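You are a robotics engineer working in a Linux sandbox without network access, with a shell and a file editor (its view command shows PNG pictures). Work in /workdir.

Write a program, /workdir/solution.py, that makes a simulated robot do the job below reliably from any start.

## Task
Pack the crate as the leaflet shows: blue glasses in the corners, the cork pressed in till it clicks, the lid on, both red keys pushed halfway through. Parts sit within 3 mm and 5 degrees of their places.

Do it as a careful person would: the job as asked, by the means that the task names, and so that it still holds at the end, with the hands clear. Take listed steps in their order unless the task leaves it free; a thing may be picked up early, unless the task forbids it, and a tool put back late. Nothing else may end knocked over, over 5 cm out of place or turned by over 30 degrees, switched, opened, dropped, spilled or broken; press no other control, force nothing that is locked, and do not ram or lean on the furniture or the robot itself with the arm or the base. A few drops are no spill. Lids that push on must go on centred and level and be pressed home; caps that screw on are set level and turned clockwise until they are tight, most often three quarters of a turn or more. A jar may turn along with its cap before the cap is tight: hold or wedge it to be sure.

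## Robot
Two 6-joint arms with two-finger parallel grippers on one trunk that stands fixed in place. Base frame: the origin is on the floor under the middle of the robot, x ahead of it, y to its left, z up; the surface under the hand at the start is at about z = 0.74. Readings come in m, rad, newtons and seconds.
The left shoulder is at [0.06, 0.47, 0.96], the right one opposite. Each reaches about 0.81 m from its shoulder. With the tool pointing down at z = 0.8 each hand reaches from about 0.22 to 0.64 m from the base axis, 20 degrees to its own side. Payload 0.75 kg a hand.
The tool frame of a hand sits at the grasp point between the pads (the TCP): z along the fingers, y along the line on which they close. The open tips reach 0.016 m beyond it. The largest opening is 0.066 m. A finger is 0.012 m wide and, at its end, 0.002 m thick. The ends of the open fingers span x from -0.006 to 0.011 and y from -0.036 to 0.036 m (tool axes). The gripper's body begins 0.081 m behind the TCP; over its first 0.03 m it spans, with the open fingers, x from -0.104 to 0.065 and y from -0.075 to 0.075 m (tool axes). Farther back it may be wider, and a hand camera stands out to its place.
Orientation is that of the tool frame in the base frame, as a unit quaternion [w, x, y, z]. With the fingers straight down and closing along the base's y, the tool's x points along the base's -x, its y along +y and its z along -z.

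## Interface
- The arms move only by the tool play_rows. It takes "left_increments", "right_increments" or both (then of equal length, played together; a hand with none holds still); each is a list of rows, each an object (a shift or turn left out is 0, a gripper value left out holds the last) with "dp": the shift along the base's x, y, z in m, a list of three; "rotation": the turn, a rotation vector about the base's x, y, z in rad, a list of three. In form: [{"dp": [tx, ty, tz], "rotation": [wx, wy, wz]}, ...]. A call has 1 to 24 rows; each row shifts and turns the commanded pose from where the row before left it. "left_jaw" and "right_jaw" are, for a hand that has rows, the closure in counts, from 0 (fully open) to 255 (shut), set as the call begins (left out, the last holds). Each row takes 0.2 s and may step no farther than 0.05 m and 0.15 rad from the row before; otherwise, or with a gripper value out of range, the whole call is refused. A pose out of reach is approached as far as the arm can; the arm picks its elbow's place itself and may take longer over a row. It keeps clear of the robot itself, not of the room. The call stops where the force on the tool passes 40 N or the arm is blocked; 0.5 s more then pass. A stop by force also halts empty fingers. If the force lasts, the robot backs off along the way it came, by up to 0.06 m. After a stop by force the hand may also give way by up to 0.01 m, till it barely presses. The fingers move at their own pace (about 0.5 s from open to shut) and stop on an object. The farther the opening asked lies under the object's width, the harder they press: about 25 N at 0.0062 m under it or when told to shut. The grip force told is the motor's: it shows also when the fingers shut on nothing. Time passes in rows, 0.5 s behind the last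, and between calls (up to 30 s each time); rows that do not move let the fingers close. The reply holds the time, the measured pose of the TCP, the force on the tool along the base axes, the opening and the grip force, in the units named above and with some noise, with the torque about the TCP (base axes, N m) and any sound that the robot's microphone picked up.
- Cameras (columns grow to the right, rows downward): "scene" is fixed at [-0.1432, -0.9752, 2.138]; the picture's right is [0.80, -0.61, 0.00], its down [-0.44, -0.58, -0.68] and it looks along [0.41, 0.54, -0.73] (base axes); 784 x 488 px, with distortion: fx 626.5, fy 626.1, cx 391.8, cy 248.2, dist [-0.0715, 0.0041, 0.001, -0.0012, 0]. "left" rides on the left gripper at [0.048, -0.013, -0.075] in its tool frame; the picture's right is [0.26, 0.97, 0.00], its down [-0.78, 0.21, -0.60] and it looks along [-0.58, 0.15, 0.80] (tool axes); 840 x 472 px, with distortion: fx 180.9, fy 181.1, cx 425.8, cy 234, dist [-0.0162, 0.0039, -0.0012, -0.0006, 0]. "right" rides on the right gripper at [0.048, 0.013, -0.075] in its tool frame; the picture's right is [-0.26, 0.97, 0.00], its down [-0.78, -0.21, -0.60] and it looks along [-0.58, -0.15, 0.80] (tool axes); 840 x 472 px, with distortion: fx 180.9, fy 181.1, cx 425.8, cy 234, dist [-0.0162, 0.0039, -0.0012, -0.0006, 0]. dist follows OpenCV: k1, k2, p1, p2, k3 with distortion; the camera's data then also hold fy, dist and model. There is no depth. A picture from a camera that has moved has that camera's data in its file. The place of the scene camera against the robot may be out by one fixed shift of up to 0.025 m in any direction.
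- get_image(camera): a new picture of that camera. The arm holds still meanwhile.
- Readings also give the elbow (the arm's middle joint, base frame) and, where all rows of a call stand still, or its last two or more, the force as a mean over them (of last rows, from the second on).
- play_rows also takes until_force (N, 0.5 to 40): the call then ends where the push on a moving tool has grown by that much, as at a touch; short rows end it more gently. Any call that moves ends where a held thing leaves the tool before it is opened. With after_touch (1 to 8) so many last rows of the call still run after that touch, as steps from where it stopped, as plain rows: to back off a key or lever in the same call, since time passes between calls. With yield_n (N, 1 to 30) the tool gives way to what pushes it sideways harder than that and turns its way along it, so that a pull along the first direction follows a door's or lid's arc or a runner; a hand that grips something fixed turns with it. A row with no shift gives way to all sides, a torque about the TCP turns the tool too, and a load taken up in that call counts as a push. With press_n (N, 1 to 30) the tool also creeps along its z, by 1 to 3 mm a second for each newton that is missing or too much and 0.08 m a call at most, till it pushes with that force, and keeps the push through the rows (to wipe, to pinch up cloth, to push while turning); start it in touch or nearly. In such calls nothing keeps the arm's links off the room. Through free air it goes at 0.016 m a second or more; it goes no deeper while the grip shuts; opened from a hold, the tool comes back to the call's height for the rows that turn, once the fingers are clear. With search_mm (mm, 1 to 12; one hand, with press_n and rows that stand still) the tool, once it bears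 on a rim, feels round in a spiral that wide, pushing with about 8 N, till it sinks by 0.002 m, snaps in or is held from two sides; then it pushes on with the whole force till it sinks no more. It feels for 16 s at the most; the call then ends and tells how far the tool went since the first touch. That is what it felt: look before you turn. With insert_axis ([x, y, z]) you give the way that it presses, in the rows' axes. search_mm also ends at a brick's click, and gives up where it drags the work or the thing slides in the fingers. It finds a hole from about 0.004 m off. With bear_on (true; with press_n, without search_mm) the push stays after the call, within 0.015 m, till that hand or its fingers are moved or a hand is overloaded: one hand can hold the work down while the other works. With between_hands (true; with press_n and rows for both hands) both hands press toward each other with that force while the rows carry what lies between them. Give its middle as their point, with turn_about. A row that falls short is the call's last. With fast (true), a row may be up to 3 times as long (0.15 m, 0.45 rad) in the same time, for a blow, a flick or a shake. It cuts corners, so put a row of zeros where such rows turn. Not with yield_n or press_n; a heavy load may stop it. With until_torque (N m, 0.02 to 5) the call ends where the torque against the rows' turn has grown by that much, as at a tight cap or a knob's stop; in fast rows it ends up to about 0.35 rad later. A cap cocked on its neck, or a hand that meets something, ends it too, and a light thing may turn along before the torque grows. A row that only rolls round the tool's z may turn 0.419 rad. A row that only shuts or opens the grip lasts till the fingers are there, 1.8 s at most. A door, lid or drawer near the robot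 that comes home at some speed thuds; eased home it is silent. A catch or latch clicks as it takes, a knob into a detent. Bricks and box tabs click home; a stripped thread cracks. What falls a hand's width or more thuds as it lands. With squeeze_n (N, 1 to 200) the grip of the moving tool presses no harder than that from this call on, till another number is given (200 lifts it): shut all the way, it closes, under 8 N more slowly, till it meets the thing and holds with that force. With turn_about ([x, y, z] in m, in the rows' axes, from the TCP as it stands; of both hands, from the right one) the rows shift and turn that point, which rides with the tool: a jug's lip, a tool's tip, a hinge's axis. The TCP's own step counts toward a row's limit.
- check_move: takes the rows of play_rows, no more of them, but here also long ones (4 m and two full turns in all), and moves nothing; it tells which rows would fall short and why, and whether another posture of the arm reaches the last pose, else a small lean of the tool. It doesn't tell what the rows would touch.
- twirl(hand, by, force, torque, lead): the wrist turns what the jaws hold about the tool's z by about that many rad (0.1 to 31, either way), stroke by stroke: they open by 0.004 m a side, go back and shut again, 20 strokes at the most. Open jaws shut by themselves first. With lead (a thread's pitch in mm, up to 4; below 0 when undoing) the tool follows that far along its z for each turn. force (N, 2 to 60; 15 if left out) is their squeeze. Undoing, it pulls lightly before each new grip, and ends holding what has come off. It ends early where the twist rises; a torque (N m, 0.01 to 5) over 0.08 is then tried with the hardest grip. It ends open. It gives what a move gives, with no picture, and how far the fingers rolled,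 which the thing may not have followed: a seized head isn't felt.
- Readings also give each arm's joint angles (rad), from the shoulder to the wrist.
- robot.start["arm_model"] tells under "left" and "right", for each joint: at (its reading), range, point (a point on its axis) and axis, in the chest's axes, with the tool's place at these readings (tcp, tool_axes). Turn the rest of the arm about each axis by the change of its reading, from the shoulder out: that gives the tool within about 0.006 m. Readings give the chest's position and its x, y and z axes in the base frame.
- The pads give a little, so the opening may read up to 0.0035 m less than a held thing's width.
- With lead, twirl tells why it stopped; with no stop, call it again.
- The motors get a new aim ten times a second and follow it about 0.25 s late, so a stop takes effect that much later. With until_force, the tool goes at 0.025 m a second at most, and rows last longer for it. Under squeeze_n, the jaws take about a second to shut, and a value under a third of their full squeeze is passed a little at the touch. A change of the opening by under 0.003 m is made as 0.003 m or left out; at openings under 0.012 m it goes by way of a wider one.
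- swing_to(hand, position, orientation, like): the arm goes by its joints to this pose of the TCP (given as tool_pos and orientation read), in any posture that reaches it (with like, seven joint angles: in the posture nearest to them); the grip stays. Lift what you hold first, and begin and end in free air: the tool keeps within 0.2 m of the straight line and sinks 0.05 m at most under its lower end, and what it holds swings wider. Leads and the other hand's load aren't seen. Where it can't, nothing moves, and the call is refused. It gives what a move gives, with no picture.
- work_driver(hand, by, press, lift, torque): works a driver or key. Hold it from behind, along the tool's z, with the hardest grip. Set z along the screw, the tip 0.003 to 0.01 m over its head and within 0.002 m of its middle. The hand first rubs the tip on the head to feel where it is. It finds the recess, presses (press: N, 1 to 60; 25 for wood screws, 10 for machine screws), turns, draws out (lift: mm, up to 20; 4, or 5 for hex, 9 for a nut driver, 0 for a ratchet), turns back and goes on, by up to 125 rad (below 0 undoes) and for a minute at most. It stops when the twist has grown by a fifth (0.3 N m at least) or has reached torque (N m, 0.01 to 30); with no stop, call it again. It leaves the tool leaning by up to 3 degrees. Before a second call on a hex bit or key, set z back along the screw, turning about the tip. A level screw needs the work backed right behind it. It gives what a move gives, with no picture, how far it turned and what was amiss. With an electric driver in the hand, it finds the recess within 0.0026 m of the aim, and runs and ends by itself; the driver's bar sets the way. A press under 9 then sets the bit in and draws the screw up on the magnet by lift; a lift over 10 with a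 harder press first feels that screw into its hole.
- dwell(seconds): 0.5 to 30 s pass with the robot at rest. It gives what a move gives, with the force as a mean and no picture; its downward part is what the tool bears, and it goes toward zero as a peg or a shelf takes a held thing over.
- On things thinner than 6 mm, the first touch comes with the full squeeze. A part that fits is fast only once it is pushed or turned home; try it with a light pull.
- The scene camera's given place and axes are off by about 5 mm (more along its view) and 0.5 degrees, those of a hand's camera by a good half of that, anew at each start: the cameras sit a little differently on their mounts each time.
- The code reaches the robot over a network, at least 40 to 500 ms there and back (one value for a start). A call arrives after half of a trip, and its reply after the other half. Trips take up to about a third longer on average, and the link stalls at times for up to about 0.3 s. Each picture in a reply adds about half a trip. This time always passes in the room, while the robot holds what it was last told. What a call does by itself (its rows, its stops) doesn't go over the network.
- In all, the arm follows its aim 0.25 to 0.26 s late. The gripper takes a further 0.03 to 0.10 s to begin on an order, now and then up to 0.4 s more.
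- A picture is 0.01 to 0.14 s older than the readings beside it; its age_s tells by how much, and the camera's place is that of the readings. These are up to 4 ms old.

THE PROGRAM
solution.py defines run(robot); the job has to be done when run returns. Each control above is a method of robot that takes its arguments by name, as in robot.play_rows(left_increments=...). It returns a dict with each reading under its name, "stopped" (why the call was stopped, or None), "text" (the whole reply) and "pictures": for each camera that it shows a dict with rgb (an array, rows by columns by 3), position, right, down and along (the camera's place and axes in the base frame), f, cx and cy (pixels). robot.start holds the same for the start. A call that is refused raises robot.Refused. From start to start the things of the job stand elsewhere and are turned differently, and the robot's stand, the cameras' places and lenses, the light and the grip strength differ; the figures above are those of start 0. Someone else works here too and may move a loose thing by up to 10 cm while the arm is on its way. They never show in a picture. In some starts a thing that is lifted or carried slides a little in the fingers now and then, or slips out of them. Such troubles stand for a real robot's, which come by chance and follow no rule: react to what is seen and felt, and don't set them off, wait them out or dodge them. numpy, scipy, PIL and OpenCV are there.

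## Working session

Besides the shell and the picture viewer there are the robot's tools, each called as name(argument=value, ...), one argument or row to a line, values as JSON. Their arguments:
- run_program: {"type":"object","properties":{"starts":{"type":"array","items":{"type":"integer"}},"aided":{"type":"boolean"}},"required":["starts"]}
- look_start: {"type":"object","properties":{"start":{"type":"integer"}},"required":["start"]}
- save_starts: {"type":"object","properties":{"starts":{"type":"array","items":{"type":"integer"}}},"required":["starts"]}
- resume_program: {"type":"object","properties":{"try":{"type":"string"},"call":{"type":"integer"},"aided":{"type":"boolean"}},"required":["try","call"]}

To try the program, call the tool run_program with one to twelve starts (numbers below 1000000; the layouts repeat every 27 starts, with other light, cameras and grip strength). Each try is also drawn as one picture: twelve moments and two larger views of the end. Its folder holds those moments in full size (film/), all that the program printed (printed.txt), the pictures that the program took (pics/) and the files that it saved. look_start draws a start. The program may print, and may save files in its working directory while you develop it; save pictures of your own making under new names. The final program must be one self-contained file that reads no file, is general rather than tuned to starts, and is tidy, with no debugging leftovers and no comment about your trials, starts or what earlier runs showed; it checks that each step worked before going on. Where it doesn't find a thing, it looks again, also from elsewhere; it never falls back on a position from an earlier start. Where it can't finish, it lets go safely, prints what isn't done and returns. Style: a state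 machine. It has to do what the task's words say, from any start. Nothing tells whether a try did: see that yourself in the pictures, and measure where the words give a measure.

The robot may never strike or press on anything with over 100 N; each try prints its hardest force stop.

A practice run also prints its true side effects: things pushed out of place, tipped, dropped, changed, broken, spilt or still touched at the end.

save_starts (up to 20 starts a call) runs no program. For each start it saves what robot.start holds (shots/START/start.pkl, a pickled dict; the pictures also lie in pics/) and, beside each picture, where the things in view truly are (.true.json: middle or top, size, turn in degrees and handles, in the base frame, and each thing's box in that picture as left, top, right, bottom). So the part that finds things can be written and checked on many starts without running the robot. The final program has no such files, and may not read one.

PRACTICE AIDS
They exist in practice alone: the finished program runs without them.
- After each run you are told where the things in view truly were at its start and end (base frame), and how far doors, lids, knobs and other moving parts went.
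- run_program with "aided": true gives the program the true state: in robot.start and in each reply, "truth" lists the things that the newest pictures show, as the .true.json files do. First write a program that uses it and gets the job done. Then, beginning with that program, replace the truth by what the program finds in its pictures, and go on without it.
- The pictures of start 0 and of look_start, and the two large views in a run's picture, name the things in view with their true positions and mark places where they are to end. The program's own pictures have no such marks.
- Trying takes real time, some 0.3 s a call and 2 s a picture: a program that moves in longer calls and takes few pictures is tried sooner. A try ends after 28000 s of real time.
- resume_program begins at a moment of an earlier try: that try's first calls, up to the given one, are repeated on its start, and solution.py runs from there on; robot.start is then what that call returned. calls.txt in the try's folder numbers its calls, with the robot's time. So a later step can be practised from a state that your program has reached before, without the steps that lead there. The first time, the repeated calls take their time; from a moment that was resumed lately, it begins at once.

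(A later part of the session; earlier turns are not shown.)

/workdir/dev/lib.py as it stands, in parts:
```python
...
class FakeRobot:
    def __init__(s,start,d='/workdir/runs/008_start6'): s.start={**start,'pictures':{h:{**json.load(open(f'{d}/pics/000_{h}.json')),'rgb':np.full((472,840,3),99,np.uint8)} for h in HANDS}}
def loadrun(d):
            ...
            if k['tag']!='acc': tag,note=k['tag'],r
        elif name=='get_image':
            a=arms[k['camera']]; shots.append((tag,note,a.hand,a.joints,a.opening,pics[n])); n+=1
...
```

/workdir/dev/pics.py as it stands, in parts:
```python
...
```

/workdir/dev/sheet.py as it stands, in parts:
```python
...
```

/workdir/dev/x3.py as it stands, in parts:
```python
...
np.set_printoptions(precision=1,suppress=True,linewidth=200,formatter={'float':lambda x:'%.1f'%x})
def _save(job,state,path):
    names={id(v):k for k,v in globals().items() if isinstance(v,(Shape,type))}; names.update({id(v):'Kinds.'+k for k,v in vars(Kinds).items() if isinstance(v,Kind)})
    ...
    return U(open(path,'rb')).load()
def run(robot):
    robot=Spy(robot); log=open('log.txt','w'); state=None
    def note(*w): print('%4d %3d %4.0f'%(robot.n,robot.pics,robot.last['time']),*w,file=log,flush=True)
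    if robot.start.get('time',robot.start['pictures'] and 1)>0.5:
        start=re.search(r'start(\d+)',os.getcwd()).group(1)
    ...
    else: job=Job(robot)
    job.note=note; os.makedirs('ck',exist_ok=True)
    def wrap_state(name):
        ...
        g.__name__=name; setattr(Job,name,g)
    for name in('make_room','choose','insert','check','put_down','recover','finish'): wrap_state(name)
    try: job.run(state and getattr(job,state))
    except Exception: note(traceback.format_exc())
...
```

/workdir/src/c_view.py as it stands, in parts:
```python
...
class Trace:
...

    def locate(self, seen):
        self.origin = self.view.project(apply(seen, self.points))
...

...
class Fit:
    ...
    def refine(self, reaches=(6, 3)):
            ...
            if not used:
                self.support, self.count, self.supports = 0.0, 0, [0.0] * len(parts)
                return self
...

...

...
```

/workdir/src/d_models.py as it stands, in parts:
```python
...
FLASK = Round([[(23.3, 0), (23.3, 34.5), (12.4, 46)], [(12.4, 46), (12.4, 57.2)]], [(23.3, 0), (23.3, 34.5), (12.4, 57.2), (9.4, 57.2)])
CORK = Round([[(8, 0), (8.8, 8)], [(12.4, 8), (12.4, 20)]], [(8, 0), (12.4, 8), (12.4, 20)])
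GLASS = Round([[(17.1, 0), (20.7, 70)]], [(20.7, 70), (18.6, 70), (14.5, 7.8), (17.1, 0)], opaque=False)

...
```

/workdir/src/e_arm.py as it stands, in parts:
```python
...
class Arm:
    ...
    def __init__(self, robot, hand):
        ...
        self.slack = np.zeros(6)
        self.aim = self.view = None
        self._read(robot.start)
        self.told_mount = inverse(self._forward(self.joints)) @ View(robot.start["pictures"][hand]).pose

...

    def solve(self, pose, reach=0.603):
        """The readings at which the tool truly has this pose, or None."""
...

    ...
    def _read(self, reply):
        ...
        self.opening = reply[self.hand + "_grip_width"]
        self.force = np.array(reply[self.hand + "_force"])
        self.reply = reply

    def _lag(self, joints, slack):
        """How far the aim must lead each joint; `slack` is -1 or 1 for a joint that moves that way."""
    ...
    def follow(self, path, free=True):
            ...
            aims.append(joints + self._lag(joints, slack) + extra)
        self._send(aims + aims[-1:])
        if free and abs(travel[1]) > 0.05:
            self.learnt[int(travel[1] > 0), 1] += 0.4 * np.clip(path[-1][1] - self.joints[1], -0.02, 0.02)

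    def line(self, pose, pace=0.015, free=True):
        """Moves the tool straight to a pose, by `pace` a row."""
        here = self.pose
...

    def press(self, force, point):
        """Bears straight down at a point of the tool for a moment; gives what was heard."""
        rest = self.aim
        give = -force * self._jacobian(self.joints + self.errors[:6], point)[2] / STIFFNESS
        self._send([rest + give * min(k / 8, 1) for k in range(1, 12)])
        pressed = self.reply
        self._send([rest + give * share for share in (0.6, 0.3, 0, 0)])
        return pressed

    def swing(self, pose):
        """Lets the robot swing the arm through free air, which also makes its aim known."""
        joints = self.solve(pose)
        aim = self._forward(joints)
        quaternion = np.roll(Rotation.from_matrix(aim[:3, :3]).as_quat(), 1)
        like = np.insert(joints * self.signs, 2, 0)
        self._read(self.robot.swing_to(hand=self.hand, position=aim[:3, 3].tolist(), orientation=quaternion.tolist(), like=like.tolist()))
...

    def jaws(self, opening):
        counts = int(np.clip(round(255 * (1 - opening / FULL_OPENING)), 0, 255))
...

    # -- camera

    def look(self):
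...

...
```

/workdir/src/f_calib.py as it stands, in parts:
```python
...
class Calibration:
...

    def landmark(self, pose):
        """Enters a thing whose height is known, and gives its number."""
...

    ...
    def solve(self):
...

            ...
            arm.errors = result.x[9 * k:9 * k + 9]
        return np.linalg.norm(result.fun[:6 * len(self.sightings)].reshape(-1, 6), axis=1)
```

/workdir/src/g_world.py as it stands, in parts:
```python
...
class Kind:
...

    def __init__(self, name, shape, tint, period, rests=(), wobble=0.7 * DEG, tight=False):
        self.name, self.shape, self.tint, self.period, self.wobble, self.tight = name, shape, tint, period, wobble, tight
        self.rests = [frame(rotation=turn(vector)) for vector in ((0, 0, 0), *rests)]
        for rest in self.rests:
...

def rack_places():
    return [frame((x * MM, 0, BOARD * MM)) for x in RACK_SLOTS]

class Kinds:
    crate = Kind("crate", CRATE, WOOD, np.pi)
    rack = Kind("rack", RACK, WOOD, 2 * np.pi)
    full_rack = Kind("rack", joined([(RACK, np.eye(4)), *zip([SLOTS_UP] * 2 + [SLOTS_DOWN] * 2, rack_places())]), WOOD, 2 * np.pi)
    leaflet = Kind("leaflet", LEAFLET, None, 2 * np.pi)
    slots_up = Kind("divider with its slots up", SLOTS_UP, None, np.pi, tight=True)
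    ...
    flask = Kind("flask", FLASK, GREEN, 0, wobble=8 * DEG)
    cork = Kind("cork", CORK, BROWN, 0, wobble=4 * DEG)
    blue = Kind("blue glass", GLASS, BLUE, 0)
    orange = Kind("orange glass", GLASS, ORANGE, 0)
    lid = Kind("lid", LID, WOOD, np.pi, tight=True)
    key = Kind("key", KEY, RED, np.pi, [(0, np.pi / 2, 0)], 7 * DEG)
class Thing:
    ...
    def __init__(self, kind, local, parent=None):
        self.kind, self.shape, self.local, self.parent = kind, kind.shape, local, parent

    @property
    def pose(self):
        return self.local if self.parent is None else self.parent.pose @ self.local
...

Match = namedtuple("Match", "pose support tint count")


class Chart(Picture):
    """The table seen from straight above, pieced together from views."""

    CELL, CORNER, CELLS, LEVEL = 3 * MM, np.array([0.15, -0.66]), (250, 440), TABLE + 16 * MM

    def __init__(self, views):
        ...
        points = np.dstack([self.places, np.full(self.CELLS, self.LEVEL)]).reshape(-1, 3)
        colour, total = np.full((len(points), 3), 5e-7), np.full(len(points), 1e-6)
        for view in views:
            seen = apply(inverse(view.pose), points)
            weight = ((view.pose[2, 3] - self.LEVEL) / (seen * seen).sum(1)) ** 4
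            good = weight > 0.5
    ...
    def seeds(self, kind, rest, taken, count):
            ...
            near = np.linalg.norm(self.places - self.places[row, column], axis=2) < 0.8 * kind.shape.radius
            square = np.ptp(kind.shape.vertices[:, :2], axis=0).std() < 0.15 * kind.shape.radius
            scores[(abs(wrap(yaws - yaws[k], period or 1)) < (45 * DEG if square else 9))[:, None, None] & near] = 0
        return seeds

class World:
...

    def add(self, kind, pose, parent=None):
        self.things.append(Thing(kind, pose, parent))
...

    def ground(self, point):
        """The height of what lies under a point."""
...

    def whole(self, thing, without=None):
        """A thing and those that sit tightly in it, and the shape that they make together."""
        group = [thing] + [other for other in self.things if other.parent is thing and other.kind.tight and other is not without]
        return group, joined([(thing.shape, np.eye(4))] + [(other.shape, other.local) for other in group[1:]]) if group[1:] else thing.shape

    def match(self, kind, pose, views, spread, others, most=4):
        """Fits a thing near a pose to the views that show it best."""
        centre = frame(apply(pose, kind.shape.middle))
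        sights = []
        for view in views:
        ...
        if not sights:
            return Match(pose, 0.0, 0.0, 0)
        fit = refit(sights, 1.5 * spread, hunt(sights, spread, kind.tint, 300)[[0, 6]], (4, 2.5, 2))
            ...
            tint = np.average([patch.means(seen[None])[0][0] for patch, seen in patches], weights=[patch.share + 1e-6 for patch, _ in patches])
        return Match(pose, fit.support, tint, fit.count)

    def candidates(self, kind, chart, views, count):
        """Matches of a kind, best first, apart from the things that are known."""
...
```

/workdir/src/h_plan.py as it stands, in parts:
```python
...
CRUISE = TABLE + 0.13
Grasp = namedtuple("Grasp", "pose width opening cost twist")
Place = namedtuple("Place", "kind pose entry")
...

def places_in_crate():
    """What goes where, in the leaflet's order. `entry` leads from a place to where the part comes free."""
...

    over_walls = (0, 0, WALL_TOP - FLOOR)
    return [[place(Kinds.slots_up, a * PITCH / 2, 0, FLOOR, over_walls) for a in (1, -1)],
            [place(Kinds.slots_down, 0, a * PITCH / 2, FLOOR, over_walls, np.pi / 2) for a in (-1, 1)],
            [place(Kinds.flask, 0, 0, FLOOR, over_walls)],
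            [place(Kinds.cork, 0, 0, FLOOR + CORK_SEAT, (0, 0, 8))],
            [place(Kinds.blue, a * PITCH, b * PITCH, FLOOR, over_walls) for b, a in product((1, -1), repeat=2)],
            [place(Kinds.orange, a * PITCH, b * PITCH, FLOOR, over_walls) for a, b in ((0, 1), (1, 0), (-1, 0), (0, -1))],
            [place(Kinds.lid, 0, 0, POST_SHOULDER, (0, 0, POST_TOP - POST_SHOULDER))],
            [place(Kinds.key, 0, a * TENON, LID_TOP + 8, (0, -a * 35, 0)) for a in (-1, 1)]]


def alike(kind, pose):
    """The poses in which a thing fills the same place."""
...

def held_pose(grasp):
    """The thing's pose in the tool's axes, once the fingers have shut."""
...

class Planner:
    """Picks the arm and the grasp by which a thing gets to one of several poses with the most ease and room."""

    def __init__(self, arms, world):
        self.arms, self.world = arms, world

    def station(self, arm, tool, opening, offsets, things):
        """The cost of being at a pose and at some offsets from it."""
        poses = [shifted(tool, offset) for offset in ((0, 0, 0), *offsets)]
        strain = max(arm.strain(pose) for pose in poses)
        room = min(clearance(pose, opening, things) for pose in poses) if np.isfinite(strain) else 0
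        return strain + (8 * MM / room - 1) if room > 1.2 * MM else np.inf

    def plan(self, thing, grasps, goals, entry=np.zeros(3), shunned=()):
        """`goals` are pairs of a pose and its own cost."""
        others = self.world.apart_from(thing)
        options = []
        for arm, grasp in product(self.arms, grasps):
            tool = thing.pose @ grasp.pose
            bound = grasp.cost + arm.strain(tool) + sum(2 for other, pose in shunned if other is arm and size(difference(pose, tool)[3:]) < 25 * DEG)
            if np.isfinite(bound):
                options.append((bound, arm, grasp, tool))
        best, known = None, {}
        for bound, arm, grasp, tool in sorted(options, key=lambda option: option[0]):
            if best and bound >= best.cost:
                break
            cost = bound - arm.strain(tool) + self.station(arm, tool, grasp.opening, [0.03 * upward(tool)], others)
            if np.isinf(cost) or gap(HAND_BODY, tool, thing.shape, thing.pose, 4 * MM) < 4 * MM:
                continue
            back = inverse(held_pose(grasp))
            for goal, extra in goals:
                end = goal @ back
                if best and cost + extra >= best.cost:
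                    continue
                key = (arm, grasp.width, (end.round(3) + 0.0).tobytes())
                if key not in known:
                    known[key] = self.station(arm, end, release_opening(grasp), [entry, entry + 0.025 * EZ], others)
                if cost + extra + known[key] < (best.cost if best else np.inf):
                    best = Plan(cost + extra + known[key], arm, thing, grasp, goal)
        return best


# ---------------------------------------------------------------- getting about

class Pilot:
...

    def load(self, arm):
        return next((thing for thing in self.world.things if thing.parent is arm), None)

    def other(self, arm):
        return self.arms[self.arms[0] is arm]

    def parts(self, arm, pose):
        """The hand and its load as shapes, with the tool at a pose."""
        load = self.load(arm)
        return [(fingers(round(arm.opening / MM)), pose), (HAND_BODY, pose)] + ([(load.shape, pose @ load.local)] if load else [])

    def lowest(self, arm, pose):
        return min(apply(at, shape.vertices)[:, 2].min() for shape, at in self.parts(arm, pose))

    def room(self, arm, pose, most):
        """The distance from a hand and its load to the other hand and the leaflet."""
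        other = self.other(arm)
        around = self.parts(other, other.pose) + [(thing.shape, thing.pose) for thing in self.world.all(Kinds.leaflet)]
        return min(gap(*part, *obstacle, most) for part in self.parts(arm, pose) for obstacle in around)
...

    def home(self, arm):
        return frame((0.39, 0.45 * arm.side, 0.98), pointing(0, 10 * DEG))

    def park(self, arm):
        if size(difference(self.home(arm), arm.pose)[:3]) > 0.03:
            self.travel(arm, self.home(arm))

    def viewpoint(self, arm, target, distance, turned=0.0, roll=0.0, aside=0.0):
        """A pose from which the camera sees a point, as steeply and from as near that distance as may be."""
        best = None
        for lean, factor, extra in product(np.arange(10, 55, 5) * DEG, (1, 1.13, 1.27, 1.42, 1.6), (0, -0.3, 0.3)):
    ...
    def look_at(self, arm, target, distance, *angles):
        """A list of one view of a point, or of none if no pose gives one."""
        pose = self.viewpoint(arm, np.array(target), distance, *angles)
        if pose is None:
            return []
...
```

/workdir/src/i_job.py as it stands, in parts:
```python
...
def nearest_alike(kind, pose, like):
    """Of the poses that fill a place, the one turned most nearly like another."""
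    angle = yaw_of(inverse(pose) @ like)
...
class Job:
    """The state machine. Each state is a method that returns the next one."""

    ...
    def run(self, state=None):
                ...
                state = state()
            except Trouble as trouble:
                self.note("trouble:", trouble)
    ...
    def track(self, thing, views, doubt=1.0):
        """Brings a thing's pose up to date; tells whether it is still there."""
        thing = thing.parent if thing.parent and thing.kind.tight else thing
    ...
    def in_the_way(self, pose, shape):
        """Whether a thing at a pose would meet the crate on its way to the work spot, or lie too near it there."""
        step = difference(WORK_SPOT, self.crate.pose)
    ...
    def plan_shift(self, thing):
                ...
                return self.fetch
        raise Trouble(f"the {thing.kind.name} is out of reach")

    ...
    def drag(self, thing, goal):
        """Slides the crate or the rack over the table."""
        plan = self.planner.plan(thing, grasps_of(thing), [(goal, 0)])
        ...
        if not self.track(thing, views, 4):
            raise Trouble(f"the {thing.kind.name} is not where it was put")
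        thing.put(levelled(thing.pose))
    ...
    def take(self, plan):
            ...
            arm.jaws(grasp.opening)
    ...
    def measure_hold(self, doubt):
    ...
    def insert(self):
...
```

View /workdir/v/a.png

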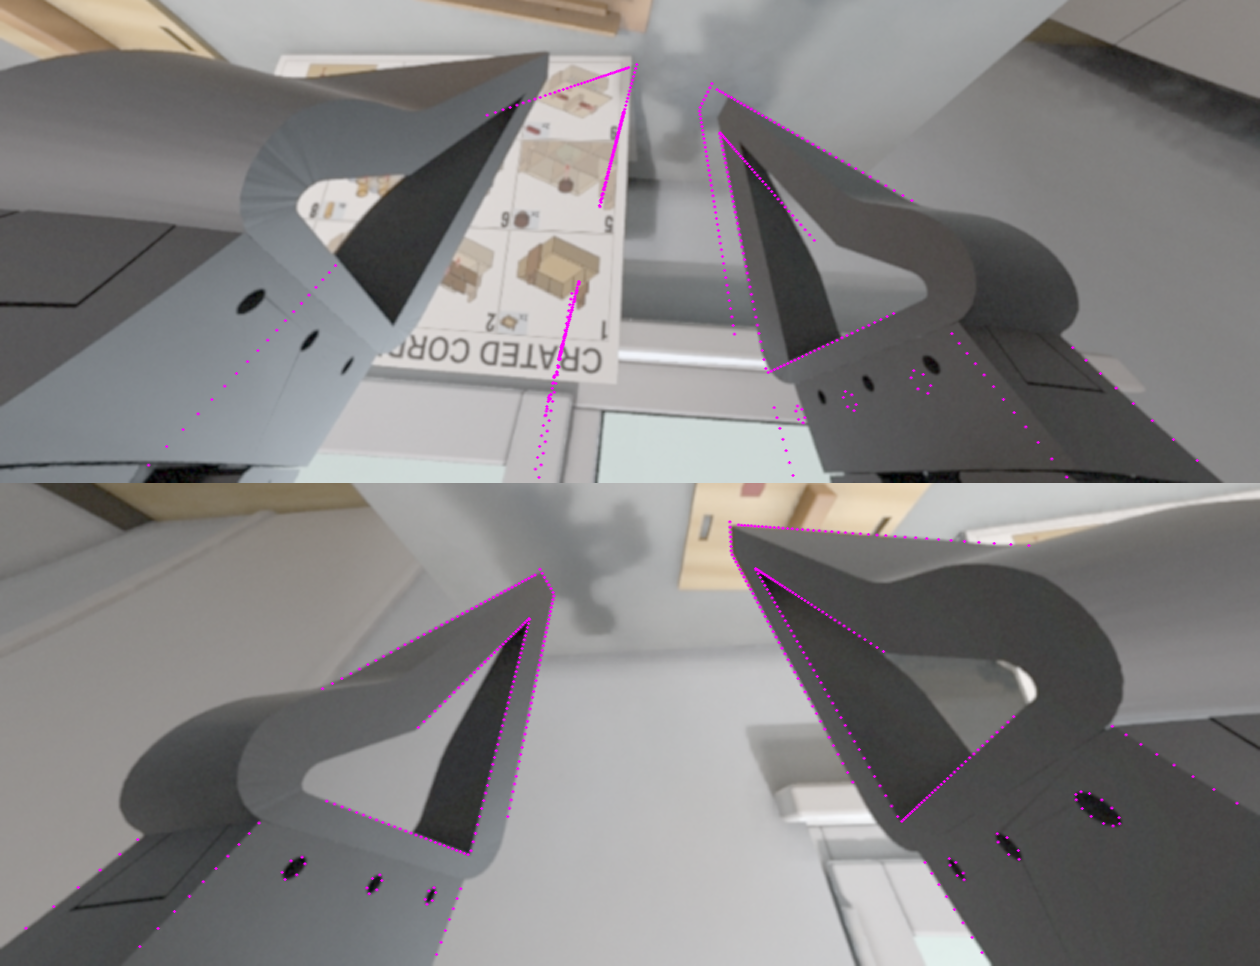

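```bash
cd /workdir/dev && cat > rp.py <<'E'
"""replay: job,robot=resume('013_start5',283,'check')"""
from lib import *
from pics import picpath
_src=open('/workdir/dev/x3.py').read(); exec(_src[_src.index('def _save'):_src.index('def run(')],globals())
class Replay:
    class Refused(Exception): pass
    def __init__(s,d,n):
        s.d=d; s.L=readspy(d); s.first=int(open(d+'/log.txt').read(4)) if 0 else 0; s.n=n; s.truth=None
        s.off=len(open(d+'/calls.txt').read().strip().split('\n'))-(len(s.L)-1)
        s.start={**s.L[0][2],'pictures':{h:s.pic(f'{d}/pics/000_{h}') for h in HANDS if os.path.exists(f'{d}/pics/000_{h}.png')}}
    def pic(s,p):
        d=json.load(open(p+'.json')); d['rgb']=cv2.imread(p+'.png')[:,:,::-1].copy(); return d
    def __getattr__(s,name):
        if name.startswith('_'): raise AttributeError(name)
        def call(**k):
            s.n+=1; i=s.n-s.off
            if i>=len(s.L): raise StopIteration('end of record')
            nm,kk,r=s.L[i]
            if nm!=name: raise StopIteration(f'diverged at {s.n}: {name} vs {nm}')
            if name=='get_image':
                s.pics=sum(x[0]=='get_image' for x in s.L[:i+1]); r={**r,'pictures':{k['camera']:s.pic(picpath(s.d,s.pics)[:-4])}}; s.truth=r.get('truth')
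            return r
        return call
def resume(run,n,state):
    d='/workdir/runs/'+run; robot=Replay(d,n); job,st=_load(f'{d}/ck/{n}_{state}.pkl',robot); job.note=lambda *w:print(robot.n,*w); return job,robot
def cks(run,state): return sorted(int(os.path.basename(p).split('_')[0]) for p in glob.glob(f'/workdir/runs/{run}/ck/*_{state}.pkl'))
E
cat > g1.py <<'E'
exec(open('rp.py').read())
items=[]
for run in('013_start5','013_start4'):
  for n in cks(run,'check'):
    job,robot=resume(run,n,'check'); t=job.plan.thing
    if t.shape is not GLASS: continue
    job.note=lambda *w:0
    v=job.both_views(); crate,sup=job.compare(t,v,frame(t.middle),np.array([1.5 * MM] * 3 + [1 * DEG] * 3))
    job.crate.put(crate); t.put(t.pose if 0 else t.pose,job.crate)
    others=in_view(v[0],[o for o in job.packed+[job.crate]])
    items.append((v[0],inverse(v[0].pose)@crate,job.place.pose,others,t.kind.tint,[x for x in robot.truth if 'glass' in x['name'] or 'plywood' in x['name']],crate))
def build(ro,ri,h,rb,rf,hf): return Round([[(rb,0),(ro,h)]],[(ro,h),(ri,h),(rf,hf),(rb,0)],opaque=False)
def test(S,zs,show=False):
    out=[];ims=[]
    for v,C,P,others,tint,T,crate in items:
        sp=np.array([2.5*MM,2.5*MM,zs*MM,.1*DEG,.1*DEG,.1*DEG]); sights=[(v,S,C@P,np.eye(4),others)]
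        f=refit(sights,1.5*sp,hunt(sights,sp,tint,300)[[0,6]],(3,2,2))
        c=[t for t in T if 'plywood' in t['name']][0]; Ct=nearest_alike(Kinds.crate,flat(*c['centre'][:2],yaw=(c['yaw']+90)*DEG),crate)
        e=min((apply(inverse(Ct@P),t['centre'])[:2] for t in T if t is not c),key=size)
        out.append([*(f.x[:2]-e)/MM,f.x[2]/MM,f.support] if size(e)<.01 else [np.nan,np.nan,f.x[2]/MM,f.support])
        if show: ims.append(cv2.resize(overlay(v,[(S,C@P@nudge(f.x),others)],s=4,pad=10),(400,400)))
    out=np.array(out); 
    if show: grid('a',ims[:6],3)
    return np.nanmean(out,0),np.nanstd(out,0)
for D in((20.7,18.6,70,17.1,14.5,7.8),(21.1,18.9,70,17.1,14.5,7.8),(21.1,18.9,70.5,17.4,14.8,7.8),(20.7,18.6,71.5,17.1,14.5,7.8),(21.4,19,70,17.4,14.8,7.8)):
    print(D,*test(build(*D),2),*test(build(*D),.1))
test(build(20.7,18.6,70,17.1,14.5,7.8),.1,True)
E
python g1.py
```

```text
(20.7, 18.6, 70, 17.1, 14.5, 7.8) [-1.41 -0.52  2.    0.72] [1.09 0.97 0.55 0.02] [-0.96 -0.14  0.15  0.68] [0.78 0.87 0.06 0.03]
(21.1, 18.9, 70, 17.1, 14.5, 7.8) [-1.01 -0.37  0.75  0.71] [0.71 0.79 0.4  0.03] [-0.7   0.04  0.08  0.7 ] [0.68 0.89 0.05 0.02]
(21.1, 18.9, 70.5, 17.4, 14.8, 7.8) [-0.84 -0.25  0.01  0.72] [0.63 0.72 0.38 0.03] [-0.85 -0.24 -0.    0.72] [0.58 0.71 0.04 0.03]
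(20.7, 18.6, 71.5, 17.1, 14.5, 7.8) [-1.36 -0.49  0.46  0.73] [1.06 0.94 0.5  0.03] [-1.24 -0.45  0.06  0.72] [0.96 0.85 0.05 0.03]
(21.4, 19, 70, 17.4, 14.8, 7.8) [-0.48  0.07 -0.41  0.7 ] [0.56 0.66 0.41 0.04] [-0.64 -0.04 -0.05  0.71] [0.5  0.65 0.05 0.04]
```

View /workdir/v/a.png

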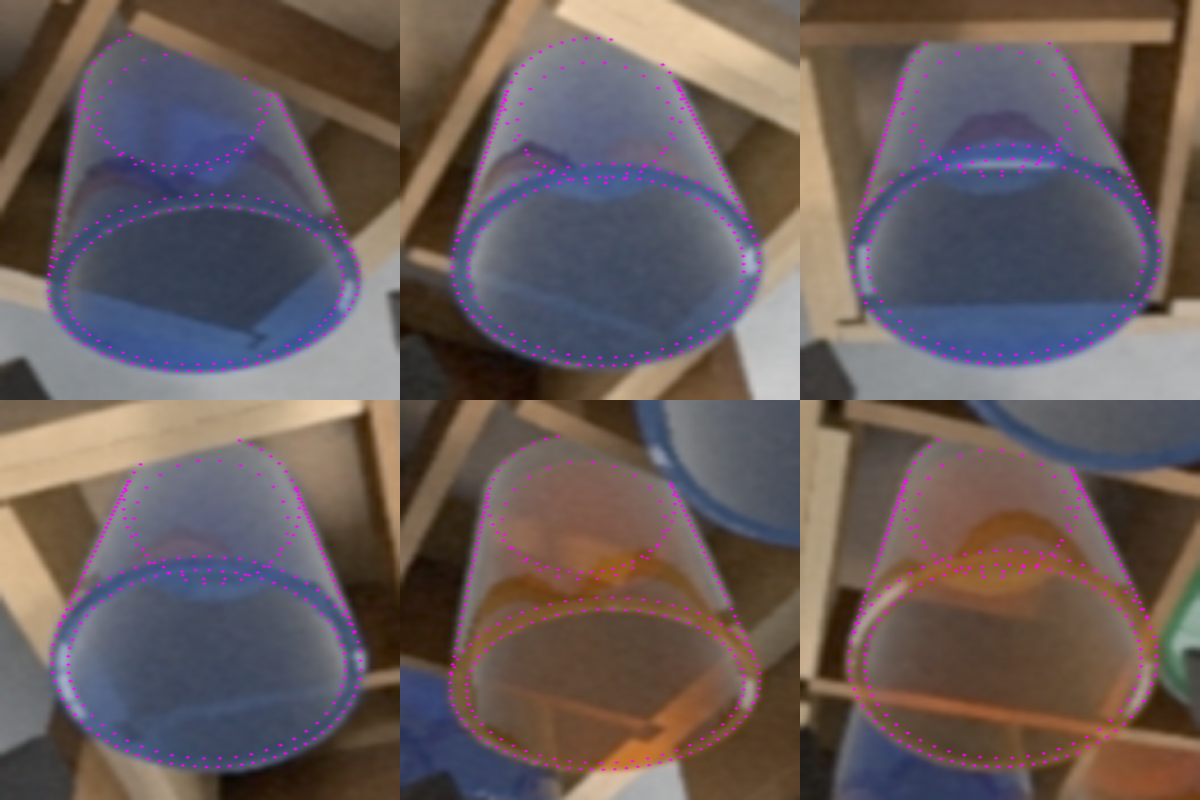

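```bash
cd /workdir/dev && sed -i '/^for D in/,$d' g1.py && cat >> g1.py <<'E'
for D in((21.2,18.6,70,17.5,14.5,7.8),(21.2,18.9,70,18,15,7.8),(21.2,18.9,70.3,17.7,14.8,7.8),(21.0,18.8,70.5,18,15,7.8),(21.3,19.1,70,17.7,14.8,7.8),(21.0,18.6,70.3,17.7,15.3,7.8),(21.2,18.9,70,17.4,15.3,6)):
    print(D,*test(build(*D),2),*test(build(*D),.1))
E
python g1.py
```

```text
(21.2, 18.6, 70, 17.5, 14.5, 7.8) [-0.66  0.14  0.22  0.71] [0.7  1.03 0.54 0.02] [-0.59  0.1   0.03  0.7 ] [0.61 0.82 0.05 0.01]
(21.2, 18.9, 70, 18, 15, 7.8) [-0.44  0.08 -0.21  0.72] [0.52 0.65 0.33 0.04] [-0.53  0.03 -0.02  0.72] [0.46 0.62 0.04 0.04]
(21.2, 18.9, 70.3, 17.7, 14.8, 7.8) [-0.57 -0.03 -0.3   0.72] [0.56 0.68 0.35 0.04] [-0.69 -0.11 -0.04  0.72] [0.52 0.65 0.04 0.03]
(21.0, 18.8, 70.5, 18, 15, 7.8) [-0.7  -0.13 -0.07  0.72] [0.56 0.67 0.32 0.04] [-0.73 -0.14 -0.01  0.72] [0.53 0.68 0.04 0.04]
(21.3, 19.1, 70, 17.7, 14.8, 7.8) [-0.43  0.09 -0.37  0.71] [0.54 0.67 0.41 0.04] [-0.58  0.   -0.04  0.72] [0.49 0.62 0.04 0.04]
(21.0, 18.6, 70.3, 17.7, 15.3, 7.8) [-0.74  0.04  0.33  0.72] [0.73 0.92 0.49 0.02] [-0.64  0.05  0.04  0.72] [0.63 0.79 0.05 0.02]
(21.2, 18.9, 70, 17.4, 15.3, 6) [-0.72 -0.16  0.2   0.72] [0.62 0.64 0.36 0.03] [-0.7  -0.09  0.02  0.72] [0.54 0.64 0.04 0.03]
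```

```bash
cd /workdir && python - <<'E'
def edit(p,*pairs):
    s=open(p).read()
    for a,b in zip(pairs[::2],pairs[1::2]):
        assert s.count(a)==1,(p,s.count(a),a)
        s=s.replace(a,b)
    open(p,'w').write(s)
def between(p,a,b):
    s=open(p).read(); i=s.index(a); return s[i:s.index(b,i) if b else None]
open('/workdir/dev/ed.py','w').write('''def edit(p,*pairs):
    p='/workdir/src/'+p; s=open(p).read()
    for a,b in zip(pairs[::2],pairs[1::2]):
        if isinstance(a,tuple):
            i=s.index(a[0]); a=s[i:s.index(a[1],i) if a[1] else None]
        assert s.count(a)==1,(p,s.count(a),a)
        s=s.replace(a,b)
    open(p,'w').write(s)
''')
E
cat > /tmp/e1.py <<'E'
import sys; sys.path.insert(0,'/workdir/dev')
from ed import edit
edit('d_models.py',
('GLASS = Round(','\n'),'GLASS = Round([[(18, 0), (21.2, 70)]], [(21.2, 70), (18.9, 70), (15, 7.8), (18, 0)], opaque=False)',
'CORK = Round(','CORKED = Round([[(23.3, 0), (23.3, 34.5), (12.4, 46)], [(12.4, 46), (12.4, 69.2)]], [(23.3, 0), (23.3, 34.5), (12.4, 57.2), (12.4, 69.2)])\nCORK = Round(')
edit('e_arm.py',
"        self.aim = self.view = None\n","        self.aim = self.view = None\n        self.heard = \"\"\n",
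"        self.force = np.array(reply[self.hand + \"_force\"])\n        self.reply = reply\n","        self.force = np.array(reply[self.hand + \"_force\"])\n        self.heard += str(reply.get(\"heard\") or \"\")\n        self.reply = reply\n",
"""        self._send(aims + aims[-1:])
""","""        self._send(aims + aims[-1:])
        self.short = size(difference(self.pose_at(path[-1]), self.pose)[:3])
        if self.short > 0.025:
            self.swing(self.joints)
            raise Trouble(f"the {self.hand} arm fell short")
""",
("    def press(self","    def jaws("),'''    def press(self, force, point):
        """Bears straight down at a point of the tool for a moment."""
        rest = self.aim
        give = -force * self._jacobian(self.joints + self.errors[:6], point)[2] / STIFFNESS
        self._send([rest + give * share for share in (*np.arange(1, 9) / 8, 1, 1, 1, 0.6, 0.3, 0, 0)])

    def swing(self, joints):
        """Lets the robot swing the arm through free air, which also makes its aim known."""
        aim = joints + self._lag(joints, 0)
        pose, like = self._forward(aim), np.insert(aim * self.signs, 2, 0)
        quaternion = np.roll(Rotation.from_matrix(pose[:3, :3]).as_quat(), 1)
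        self._read(self.robot.swing_to(hand=self.hand, position=pose[:3, 3].tolist(), orientation=quaternion.tolist(), like=like.tolist()))
        self.aim, self.slack = aim, np.zeros(6)

''',
"""    # -- camera
""",'''    def grips(self, width):
        return -4 * MM < self.opening - width < 3.5 * MM

    # -- camera
''')
edit('g_world.py',
'''    cork = Kind(''','''    corked = Kind("corked flask", CORKED, GREEN, 0, wobble=4 * DEG)
    cork = Kind(''',
'''        self.kind, self.shape, self.local, self.parent = kind, kind.shape, local, parent
''','''        self.kind, self.shape, self.local, self.parent = kind, kind.shape, local, parent
        self.grasp = None  # how it was last taken
        self.place = None  # the place in the crate that it fills
''',
('    CELL, CORNER, CELLS, LEVEL','        colour, total'),'''    CELL, CORNER, CELLS = 3 * MM, np.array([0.15, -0.66]), (250, 440)

    def __init__(self, views, level=TABLE + 16 * MM):
        self.places = self.CORNER + self.CELL * np.moveaxis(np.indices(self.CELLS), 0, -1)
        points = np.dstack([self.places, np.full(self.CELLS, level)]).reshape(-1, 3)
''',
"view.pose[2, 3] - self.LEVEL","view.pose[2, 3] - level",
'''            square = np.ptp(kind.shape.vertices[:, :2], axis=0).std() < 0.15 * kind.shape.radius
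            scores[(abs(wrap(yaws - yaws[k], period or 1)) < (45 * DEG if square else 9))[:, None, None] & near] = 0
''','''            scores[:, near] = 0
''',
('    def ground(self','    def whole('),'''    def load(self, arm):
        return next((thing for thing in self.things if thing.parent is arm), None)

    def under(self, point):
        """The rack, if a point lies over its board."""
        return next((rack for rack in self.all(Kinds.rack) if (abs(apply(inverse(rack.pose), point)[:2]) < RACK.high[:2]).all()), None)

''',
('    def whole(','    def match('),'''    def whole(self, thing, without=None):
        """A thing and those that sit tightly in it, and a kind for what they make together."""
        group = [thing] + [other for other in self.things if other.parent is thing and other.kind.tight and other is not without]
        kind = copy(thing.kind)
        if group[1:]:
            kind.shape = joined([(thing.shape, np.eye(4))] + [(other.shape, other.local) for other in group[1:]])
        return group, kind

''',
('    def candidates(',None),'''    def candidates(self, kind, chart, views, count, others, rough=False):
        """Matches of a kind apart from other things, best first. Rough views are not yet calibrated, and are used singly."""
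        big = kind.shape.radius > 0.04
        taken = [thing for thing in others if (big or thing.kind is not Kinds.rack) and not isinstance(thing.parent, Arm)]
        spread = np.array([7 * MM, 7 * MM, 2.5 * MM, kind.wobble, kind.wobble, 6 * DEG if kind.period else 0.1 * DEG])
        spread += rough * np.array([2 * MM, 2 * MM, 5 * MM, 2.5 * DEG, 2.5 * DEG, 0])
        most, matches = 1 if rough else 4, []
        for rest in kind.rests:
            for seed in chart.seeds(kind, rest, taken, count):
                seed[2, 3] += TRAY * MM * (kind.shape is GLASS) + BOARD * MM * (not big and bool(self.under(seed[:3, 3])))
                matches += [self.match(kind, seed @ quarter, views, spread, others, most) for quarter in kind.quarters]
        if matches and kind.quarters[1:]:
            best = max(matches, key=merit)
            matches += [self.match(kind, best.pose @ quarter, views, spread / 2, others, most) for quarter in kind.quarters]
        return sorted(matches, key=merit, reverse=True)
''',
'''Match = namedtuple("Match", "pose support tint count")
''','''Match = namedtuple("Match", "pose support tint count")


def merit(match):
    return match.support * min(match.tint + 0.3, 1)
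''',
'''    def __init__(self, name, shape, tint, period, rests=(), wobble=0.7 * DEG, tight=False):
        self.name, self.shape, self.tint, self.period, self.wobble, self.tight = name, shape, tint, period, wobble, tight
''','''    def __init__(self, name, shape, tint, period, rests=(), wobble=0.7 * DEG, tight=False, square=False):
        self.name, self.shape, self.tint, self.period, self.wobble, self.tight = name, shape, tint, period, wobble, tight
        self.quarters = [flat(0, 0, 0, yaw) for yaw in np.arange(0, period - 1e-6 if square else 1, np.pi / 2)]
''',
'CRATE, WOOD, np.pi)','CRATE, WOOD, np.pi, square=True)',
('    rack = Kind(','    leaflet = '),'''    rack = Kind("rack", RACK, WOOD, 2 * np.pi, square=True)
''',
'LID, WOOD, np.pi, tight=True)','LID, WOOD, np.pi, tight=True, square=True)')
edit('h_plan.py',
('Grasp = namedtuple','def places_in_crate'),'''Grasp = namedtuple("Grasp", "pose held width opening cost")
Place = namedtuple("Place", "kind pose entry")
Plan = namedtuple("Plan", "cost arm thing grasp goal place")


def grasps_at(points, headings, leans, width, opening, cost=0.0, twist=0.0, base=np.eye(4)):
    """Tool poses in a thing's axes, and its pose in the tool's once the fingers have shut and turned it by `twist`.

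    Lengths are in millimetres and angles in degrees.
    """
    def tool(point, heading, lean):
        axes = pointing(heading * DEG, lean * DEG)
        return base @ frame(np.array(point) * MM - axes @ PAD, axes)

    return [Grasp(tool(point, heading + twist, lean), inverse(tool(point, heading, lean)), width * MM, opening * MM, cost + ((lean - 5) / 25) ** 2)
            for point, heading, lean in product(points, headings, leans)]


def grasps_of(thing, rough=False):
    """The ways to hold a thing; rough ones only serve to move it somewhere handier."""
    kind, all_round = thing.kind, range(0, 360, 15)
    if kind is Kinds.key:
        upright = thing.pose[2, 2] > 0.7
        if not rough:
            return grasps_at([(0, -15, 0), (0, 15, 0)], (90, -90), range(-20, 50, 10), 12, 30) if upright else []
        base = np.eye(4) if upright else frame(rotation=about_y(-np.pi / 2))
        grasps = grasps_at([(0, 0, 0)], (0, 180), range(-40, 55, 5), 54, 66, 0.5, base=base)
        for twist in range(-45, 46, 15):
            grasps += grasps_at([(0, 0, 0)], (90, -90), range(0, 55, 5), 12 if upright else 16, 32 + abs(twist) / 3, (twist / 25) ** 2, twist, base)
        return grasps
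    if kind is Kinds.crate:
        return grasps_at([(-85.5, 0, 39), (85.5, 0, 39)], (90, -90), range(0, 45, 10), 9, 28)
    if kind is Kinds.rack:
        return grasps_at([(x, 0, 17) for x in RACK_SLOTS], (90, -90), range(0, 35, 10), 16, 28)
    if kind is Kinds.lid:
        return grasps_at([(0, 0, 23)], (0, 180), range(0, 54, 4), 18, 40)
    if kind in (Kinds.flask, Kinds.corked):
        return grasps_at([(0, 0, 52.5)], all_round, range(0, 25, 10), 24.8, 44)
    if kind is Kinds.cork:
        return grasps_at([(0, 0, 15)], all_round, range(0, 45 if rough else 25, 10), 24.8, 42)
    if kind.shape is GLASS:
        return grasps_at([(0, 0, 58)], all_round, range(0, 45, 10), 41, 56)
    return grasps_at([(0, 0, 30)], (90, -90), range(-20, 45, 10), 3, 20)


''',
('    over_walls = (','def alike'),'''    over_walls = (0, 0, WALL_TOP - FLOOR)
    return [*(place(Kinds.slots_up, a * PITCH / 2, 0, FLOOR, over_walls) for a in (1, -1)),
            *(place(Kinds.slots_down, 0, a * PITCH / 2, FLOOR, over_walls, np.pi / 2) for a in (-1, 1)),
            place(Kinds.flask, 0, 0, FLOOR, over_walls),
            place(Kinds.cork, 0, 0, FLOOR + CORK_SEAT, (0, 0, 8)),
            *(place(Kinds.blue, a * PITCH, b * PITCH, FLOOR, over_walls) for b, a in product((1, -1), repeat=2)),
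            *(place(Kinds.orange, a * PITCH, b * PITCH, FLOOR, over_walls) for a, b in ((0, 1), (1, 0), (0, -1), (-1, 0))),
            place(Kinds.lid, 0, 0, POST_SHOULDER, (0, 0, POST_TOP - POST_SHOULDER)),
            *(place(Kinds.key, 0, a * TENON, LID_TOP + 8, (0, -a * 35, 0)) for a in (-1, 1))]


''',
('def held_pose','# ---------------------------------------------------------------- getting about'),'''class Planner:
    """Picks the arm and the grasp by which a thing gets to one of several poses with the most ease and room."""

    def __init__(self, arms, world):
        self.arms, self.world = arms, world
        self.shunned = []  # arms and tool poses with which a grasp has failed

    def station(self, arm, tool, opening, offsets, things):
        """The cost of being at a pose and at some offsets from it."""
        poses = [shifted(tool, offset) for offset in ((0, 0, 0), *offsets)]
        strain = max(arm.strain(pose) for pose in poses)
        room = min(clearance(pose, opening, things) for pose in poses) if np.isfinite(strain) else 0
        return strain + (8 * MM / room - 1) if room > 1.2 * MM else np.inf

    def pick(self, arm, thing, grasp):
        """The cost of getting the fingers round a thing."""
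        tool = thing.pose @ grasp.pose
        if gap(HAND_BODY, tool, thing.shape, thing.pose, 4 * MM) < 4 * MM:
            return np.inf
        return self.station(arm, tool, grasp.opening, [0.03 * upward(tool)], self.world.apart_from(thing))

    def plan(self, thing, goals, place=None, rough=False):
        """The best plan, or None. `goals` are pairs of a pose and its own cost."""
        held, options = thing.parent in self.arms, []
        if held:
            options.append((0, 0, thing.parent, thing.grasp._replace(held=thing.local)))
        for arm, grasp in product(self.arms, () if held else grasps_of(thing, rough)):
            tool = thing.pose @ grasp.pose
            cost = grasp.cost + sum(2 for other, pose in self.shunned if other is arm and size(difference(pose, tool)[3:]) < 25 * DEG)
            if not self.world.load(arm):
                options.append((cost + arm.strain(tool), cost, arm, grasp))
        others = [other for other in self.world.apart_from(thing) if other.parent is not thing]
        entry = self.world.one(Kinds.crate).pose[:3, :3] @ place.entry if place else np.zeros(3)
        way_in = [entry + 0.025 * EZ, entry] + [entry / 3, entry * 2 / 3] * bool(size(entry) > 2 * entry[2])
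        best, known = Plan(np.inf, *[None] * 5), {}
        for bound, cost, arm, grasp in sorted(options, key=lambda option: option[0]):
            if bound >= best.cost:
                break
            cost += 0 if held else self.pick(arm, thing, grasp)
            back = inverse(grasp.held)
            for goal, extra in goals:
                if cost + extra < best.cost:
                    end = goal @ back
                    key = (arm, grasp.width, (end.round(3) + 0.0).tobytes())
                    if key not in known:
                        known[key] = self.station(arm, end, release_opening(grasp), way_in, others)
                    if cost + extra + known[key] < best.cost:
                        best = Plan(cost + extra + known[key], arm, thing, grasp, goal, place)
        return best if best.arm else None


''',
('    def load(self, arm):','    def other('),'',
"        load = self.load(arm)\n","        load = self.world.load(arm)\n",
('    def lowest(','    def room('),'''    def lowest(self, arm, pose):
        """The lowest point of the hand and its load, which may hang a little askew."""
        load = self.world.load(arm)
        heights = [apply(at, shape.vertices)[:, 2].min() for shape, at in self.parts(arm, pose)]
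        return min(*heights, heights[-1] - 0.1 * load.shape.radius if load else np.inf)

''',
('    def home(','    def viewpoint('),'''    def home(self, arm):
        """The pose in which a hand waits; a load stays level."""
        lean = np.arccos(-arm.pose[2, 2]) if self.world.load(arm) else 10 * DEG
        return frame((0.39 + 0.1 * np.sin(lean - 10 * DEG), 0.45 * arm.side, 0.98), pointing(0, lean))

    def park(self, arm):
        if size(difference(self.home(arm), arm.pose)[:3]) > 0.03:
            self.travel(arm, self.home(arm))

''',
'''        pose = self.viewpoint(arm, np.array(target), distance, *angles)
''','''        self.park(self.other(arm))
        pose = self.viewpoint(arm, np.array(target), distance, *angles)
''')
E
python /tmp/e1.py
cat > src/i_scout.py <<'E'
# ---------------------------------------------------------------- finding things

OUTLOOKS = ((0.6, 0.38), (0.33, 0.34), (0.33, 0.06), (0.55, 0.05))


def note(*words):
    print(*words)


def levelled(pose):
    return flat(*pose[:2, 3], TABLE, yaw_of(pose))


def nearest_alike(kind, pose, like):
    """Of the poses that fill a place, the one turned most nearly like another."""
    angle = yaw_of(inverse(pose) @ like)
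    return pose @ flat(0, 0, 0, angle - wrap(angle, kind.period) if kind.period else angle)


class Scout:
    """Calibrates the arms, finds the things and keeps their poses up to date."""

    def __init__(self, pilot):
        self.pilot, self.arms, self.world = pilot, pilot.arms, pilot.world
        self.calibration = None

    def look_over(self, arm, turned=0.0):
        """Views of an arm's half of the table."""
        return [view for x, y in OUTLOOKS for view in self.pilot.look_at(arm, (x, y * arm.side, TABLE), 0.28, turned * arm.side)]

    def look_round(self, arm, point):
        """Views of the table round a point."""
        if size((point - arm.shoulder)[:2]) > 0.72:
            return []
        target = np.array([*point[:2], TABLE]) + 0.05 * about_z(arm.heading(point))[:, 0]
        return [view for turned in (-30 * DEG, 30 * DEG) for view in self.pilot.look_at(arm, target, 0.28, turned)]

    # -- calibration

    def survey(self, turned):
        """Measures both arms' errors against the crate, and enters the crate, the rack and the leaflet. Gives the views."""
        self.world.things, self.calibration, views = [], Calibration(self.arms), []
        for arm in self.arms:
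            own = self.look_over(arm, turned)
            measure_mount(arm, own)
            own = [arm.place_view(view, view.joints, view.opening) for view in own]
            matches = self.world.candidates(Kinds.crate, Chart(own), own, 3, (), rough=True)
            note("crate", arm.hand, np.array([m.support * 100 for m in matches]))
            if not matches or matches[0].support < 0.6:
                raise Trouble("the crate is not in sight")
            pose, view = matches[0].pose, matches[0].view
            if not self.calibration.landmarks:
                self.calibration.landmarks.append(nearest_alike(Kinds.crate, levelled(pose), np.eye(4)))
            self.sight(view, nearest_alike(Kinds.crate, pose, self.calibration.landmarks[0]), 0.3)
            tour = self.tour(arm, ((35, -30, 0), (35, 60, 20), (-35, 30, 0), (-35, -70, -20)))
            if len(tour) < 2:
                raise Trouble("the crate has been moved")
            views += own + tour
        if not (self.tour(self.arms[0], ((0, 0, 0),)) or self.tour(self.arms[0], ((20, 30, 0),))):
            raise Trouble("the crate has been moved")
        views = [view.arm.place_view(view, view.joints, view.opening) for view in views]
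        self.world.add(Kinds.crate, self.calibration.landmarks[0])
        rack = self.world.add(Kinds.rack, flat(0, 0))
        for kind, x in zip([Kinds.slots_up] * 2 + [Kinds.slots_down] * 2, RACK_SLOTS):
            self.world.add(kind, frame((x * MM, 0, BOARD * MM)), rack)
        if not self.refind(rack, views):
            raise Trouble("the rack is not in sight")
        self.find_leaflet(views)
        return views

    def sight(self, view, pose, doubt):
        """Adds a view of the crate near a pose to the calibration, if it shows there."""
        seen, root, fit = self.calibration.locate(view, CRATE, pose, doubt * np.r_[[5 * MM] * 3, [1.5 * DEG] * 3])
        note("sight", round(fit.support, 2), fit.x[:3] / MM, fit.x[3:] / DEG)
        if fit.support > 0.64:
            self.calibration.add(view, seen, root)
        return fit.support > 0.64

    def tour(self, arm, angles):
        """Sights the crate from several sides; gives the views that showed it."""
        views = []
        for angle in angles:
            pose = self.calibration.landmarks[-1]
            views += [view for view in self.pilot.look_at(arm, pose[:3, 3] + 0.04 * EZ, 0.22, *np.array(angle) * DEG) if self.sight(view, pose, 1.0)]
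        return views

    def recalibrate(self, crate):
        """Refines the arms' errors with the empty crate at a new place."""
        self.calibration.landmarks.append(crate.pose)
        for arm in self.arms:
            self.tour(arm, ((0, 0, 0), (30, 50, 0)))
        crate.put(self.calibration.landmarks[-1])

    # -- searching

    def find_leaflet(self, views):
        spread = np.array([25 * MM, 35 * MM, 1 * MM, 0.2 * DEG, 1 * DEG, 4 * DEG])
        x, y = self.world.one(Kinds.crate).pose[:2, 3]
        matches = [self.world.match(Kinds.leaflet, flat(x + 0.2, y + aside), views, spread, self.world.things, 6) for aside in (-0.1, 0, 0.07, 0.14, 0.21)]
        match = max(matches, key=merit)
        note("leaflet", round(match.support, 2), match.pose[:3, 3] / MM)
        if match.support > 0.5:
            self.world.add(Kinds.leaflet, match.pose)

    def refind(self, thing, views):
        """Searches the views for the crate or the rack, with what sits in it."""
        group, kind = self.world.whole(thing)
        others = [other for other in self.world.apart_from(thing) if other.parent is not thing]
        level = 16 if thing.kind is Kinds.rack else LID_TOP if group[-1].kind is Kinds.lid else WALL_TOP
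        matches = self.world.candidates(kind, Chart(views, TABLE + level * MM), views, 3, others)
        note("refind", kind.name, np.array([m.support * 100 for m in matches[:5]]), matches and matches[0].pose[:3, 3] / MM)
        if matches and matches[0].support > 0.56:
            thing.put(nearest_alike(kind, levelled(matches[0].pose), thing.pose))
            return True
        return False

    def find(self, kind, count, chart, views):
        """Enters up to so many new things of a kind that show in the views."""
        for match in self.world.candidates(kind, chart, views, count + 3, self.world.things):
            middle = apply(match.pose, kind.shape.middle)
            known = [thing for thing in self.world.things if thing.kind is not Kinds.rack]
            if (count and match.support > 0.48 and match.tint > 0.55
                    and all(thing.shape.distance(apply(inverse(thing.pose), [middle]))[0] > 3 * MM for thing in known)):
                self.world.add(kind, match.pose).put(match.pose, self.world.under(middle))
                count -= 1
                note("found", kind.name, round(match.support, 2), round(match.tint, 2), middle / MM, round(tilt_of(match.pose) / DEG))

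    def take_stock(self, views):
        """Checks the things near the views; forgets those that have gone, and finds the crate and the rack anew."""
        loose = [thing for thing in self.world.things if not (thing.place or thing.parent in self.arms or thing.parent and thing.kind.tight)]
        near = [thing for thing in loose if thing.kind is not Kinds.leaflet and any(size(thing.middle - view.pose[:3, 3]) < 0.36 for view in views)]
        gone = [thing for thing in near if not self.track(thing, views, 1.5)]
        self.world.things = [thing for thing in self.world.things if thing not in gone or thing.kind in (Kinds.crate, Kinds.rack)]
        for thing in self.world.all(Kinds.crate, Kinds.rack):
            if thing in gone:
                self.refind(thing, views)

    def find_missing(self, places, views):
        """Looks for a thing for each place that has none yet."""
        chart = Chart(views)
        for kind in sorted({place.kind for place in places}, key=lambda kind: (-kind.shape.radius, kind.name)):
            count = sum(place.kind is kind for place in places) - sum(not thing.place for thing in self.world.all(kind))
            if count > 0 and kind.tint:
                self.find(kind, count, chart, views)

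    # -- measuring

    def track(self, thing, views, doubt=1.0):
        """Brings a thing's pose up to date; tells whether it is still there."""
        thing = thing.parent if thing.parent and thing.kind.tight else thing
        group, kind = self.world.whole(thing)
        spread = doubt * np.array([3.5 * MM, 3.5 * MM, 1.5 * MM, kind.wobble / 2, kind.wobble / 2, 2 * DEG if kind.period else 0.1 * DEG])
        poses = [thing.pose]
        if kind is Kinds.key or thing.kind is Kinds.key:
            poses = [thing.pose @ frame(rotation=about_y(k * np.pi / 2)) for k in range(4)]
            poses = [max(poses, key=lambda pose: pose[2] @ rest[2]) for rest in kind.rests[:1 if thing.parent and thing.parent.kind is Kinds.crate else 2]]
        matches = [self.world.match(kind, pose, views, spread, self.world.apart_from(*group)) for pose in poses]
        match = max(matches, key=merit)
        step = difference(match.pose, thing.pose)
        note("  track", kind.name, *[round(m.support, 2) for m in matches], "tint", round(match.tint, 2), match.count, step[:3] / MM, step[3:] / DEG)
        if match.support < (0.56 if kind.shape.radius > 0.1 else 0.42) or match.tint < (0.2 if group[1:] else 0.45):
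            return False
        thing.put(match.pose, thing.parent)
        return True

    def compare(self, thing, views, pivot, spread):
        """Fits a thing and the crate at once. Gives the crate's pose as the first view has it, or None if the thing does not show."""
        crate = self.world.one(Kinds.crate)
        group, whole = self.world.whole(crate, thing)
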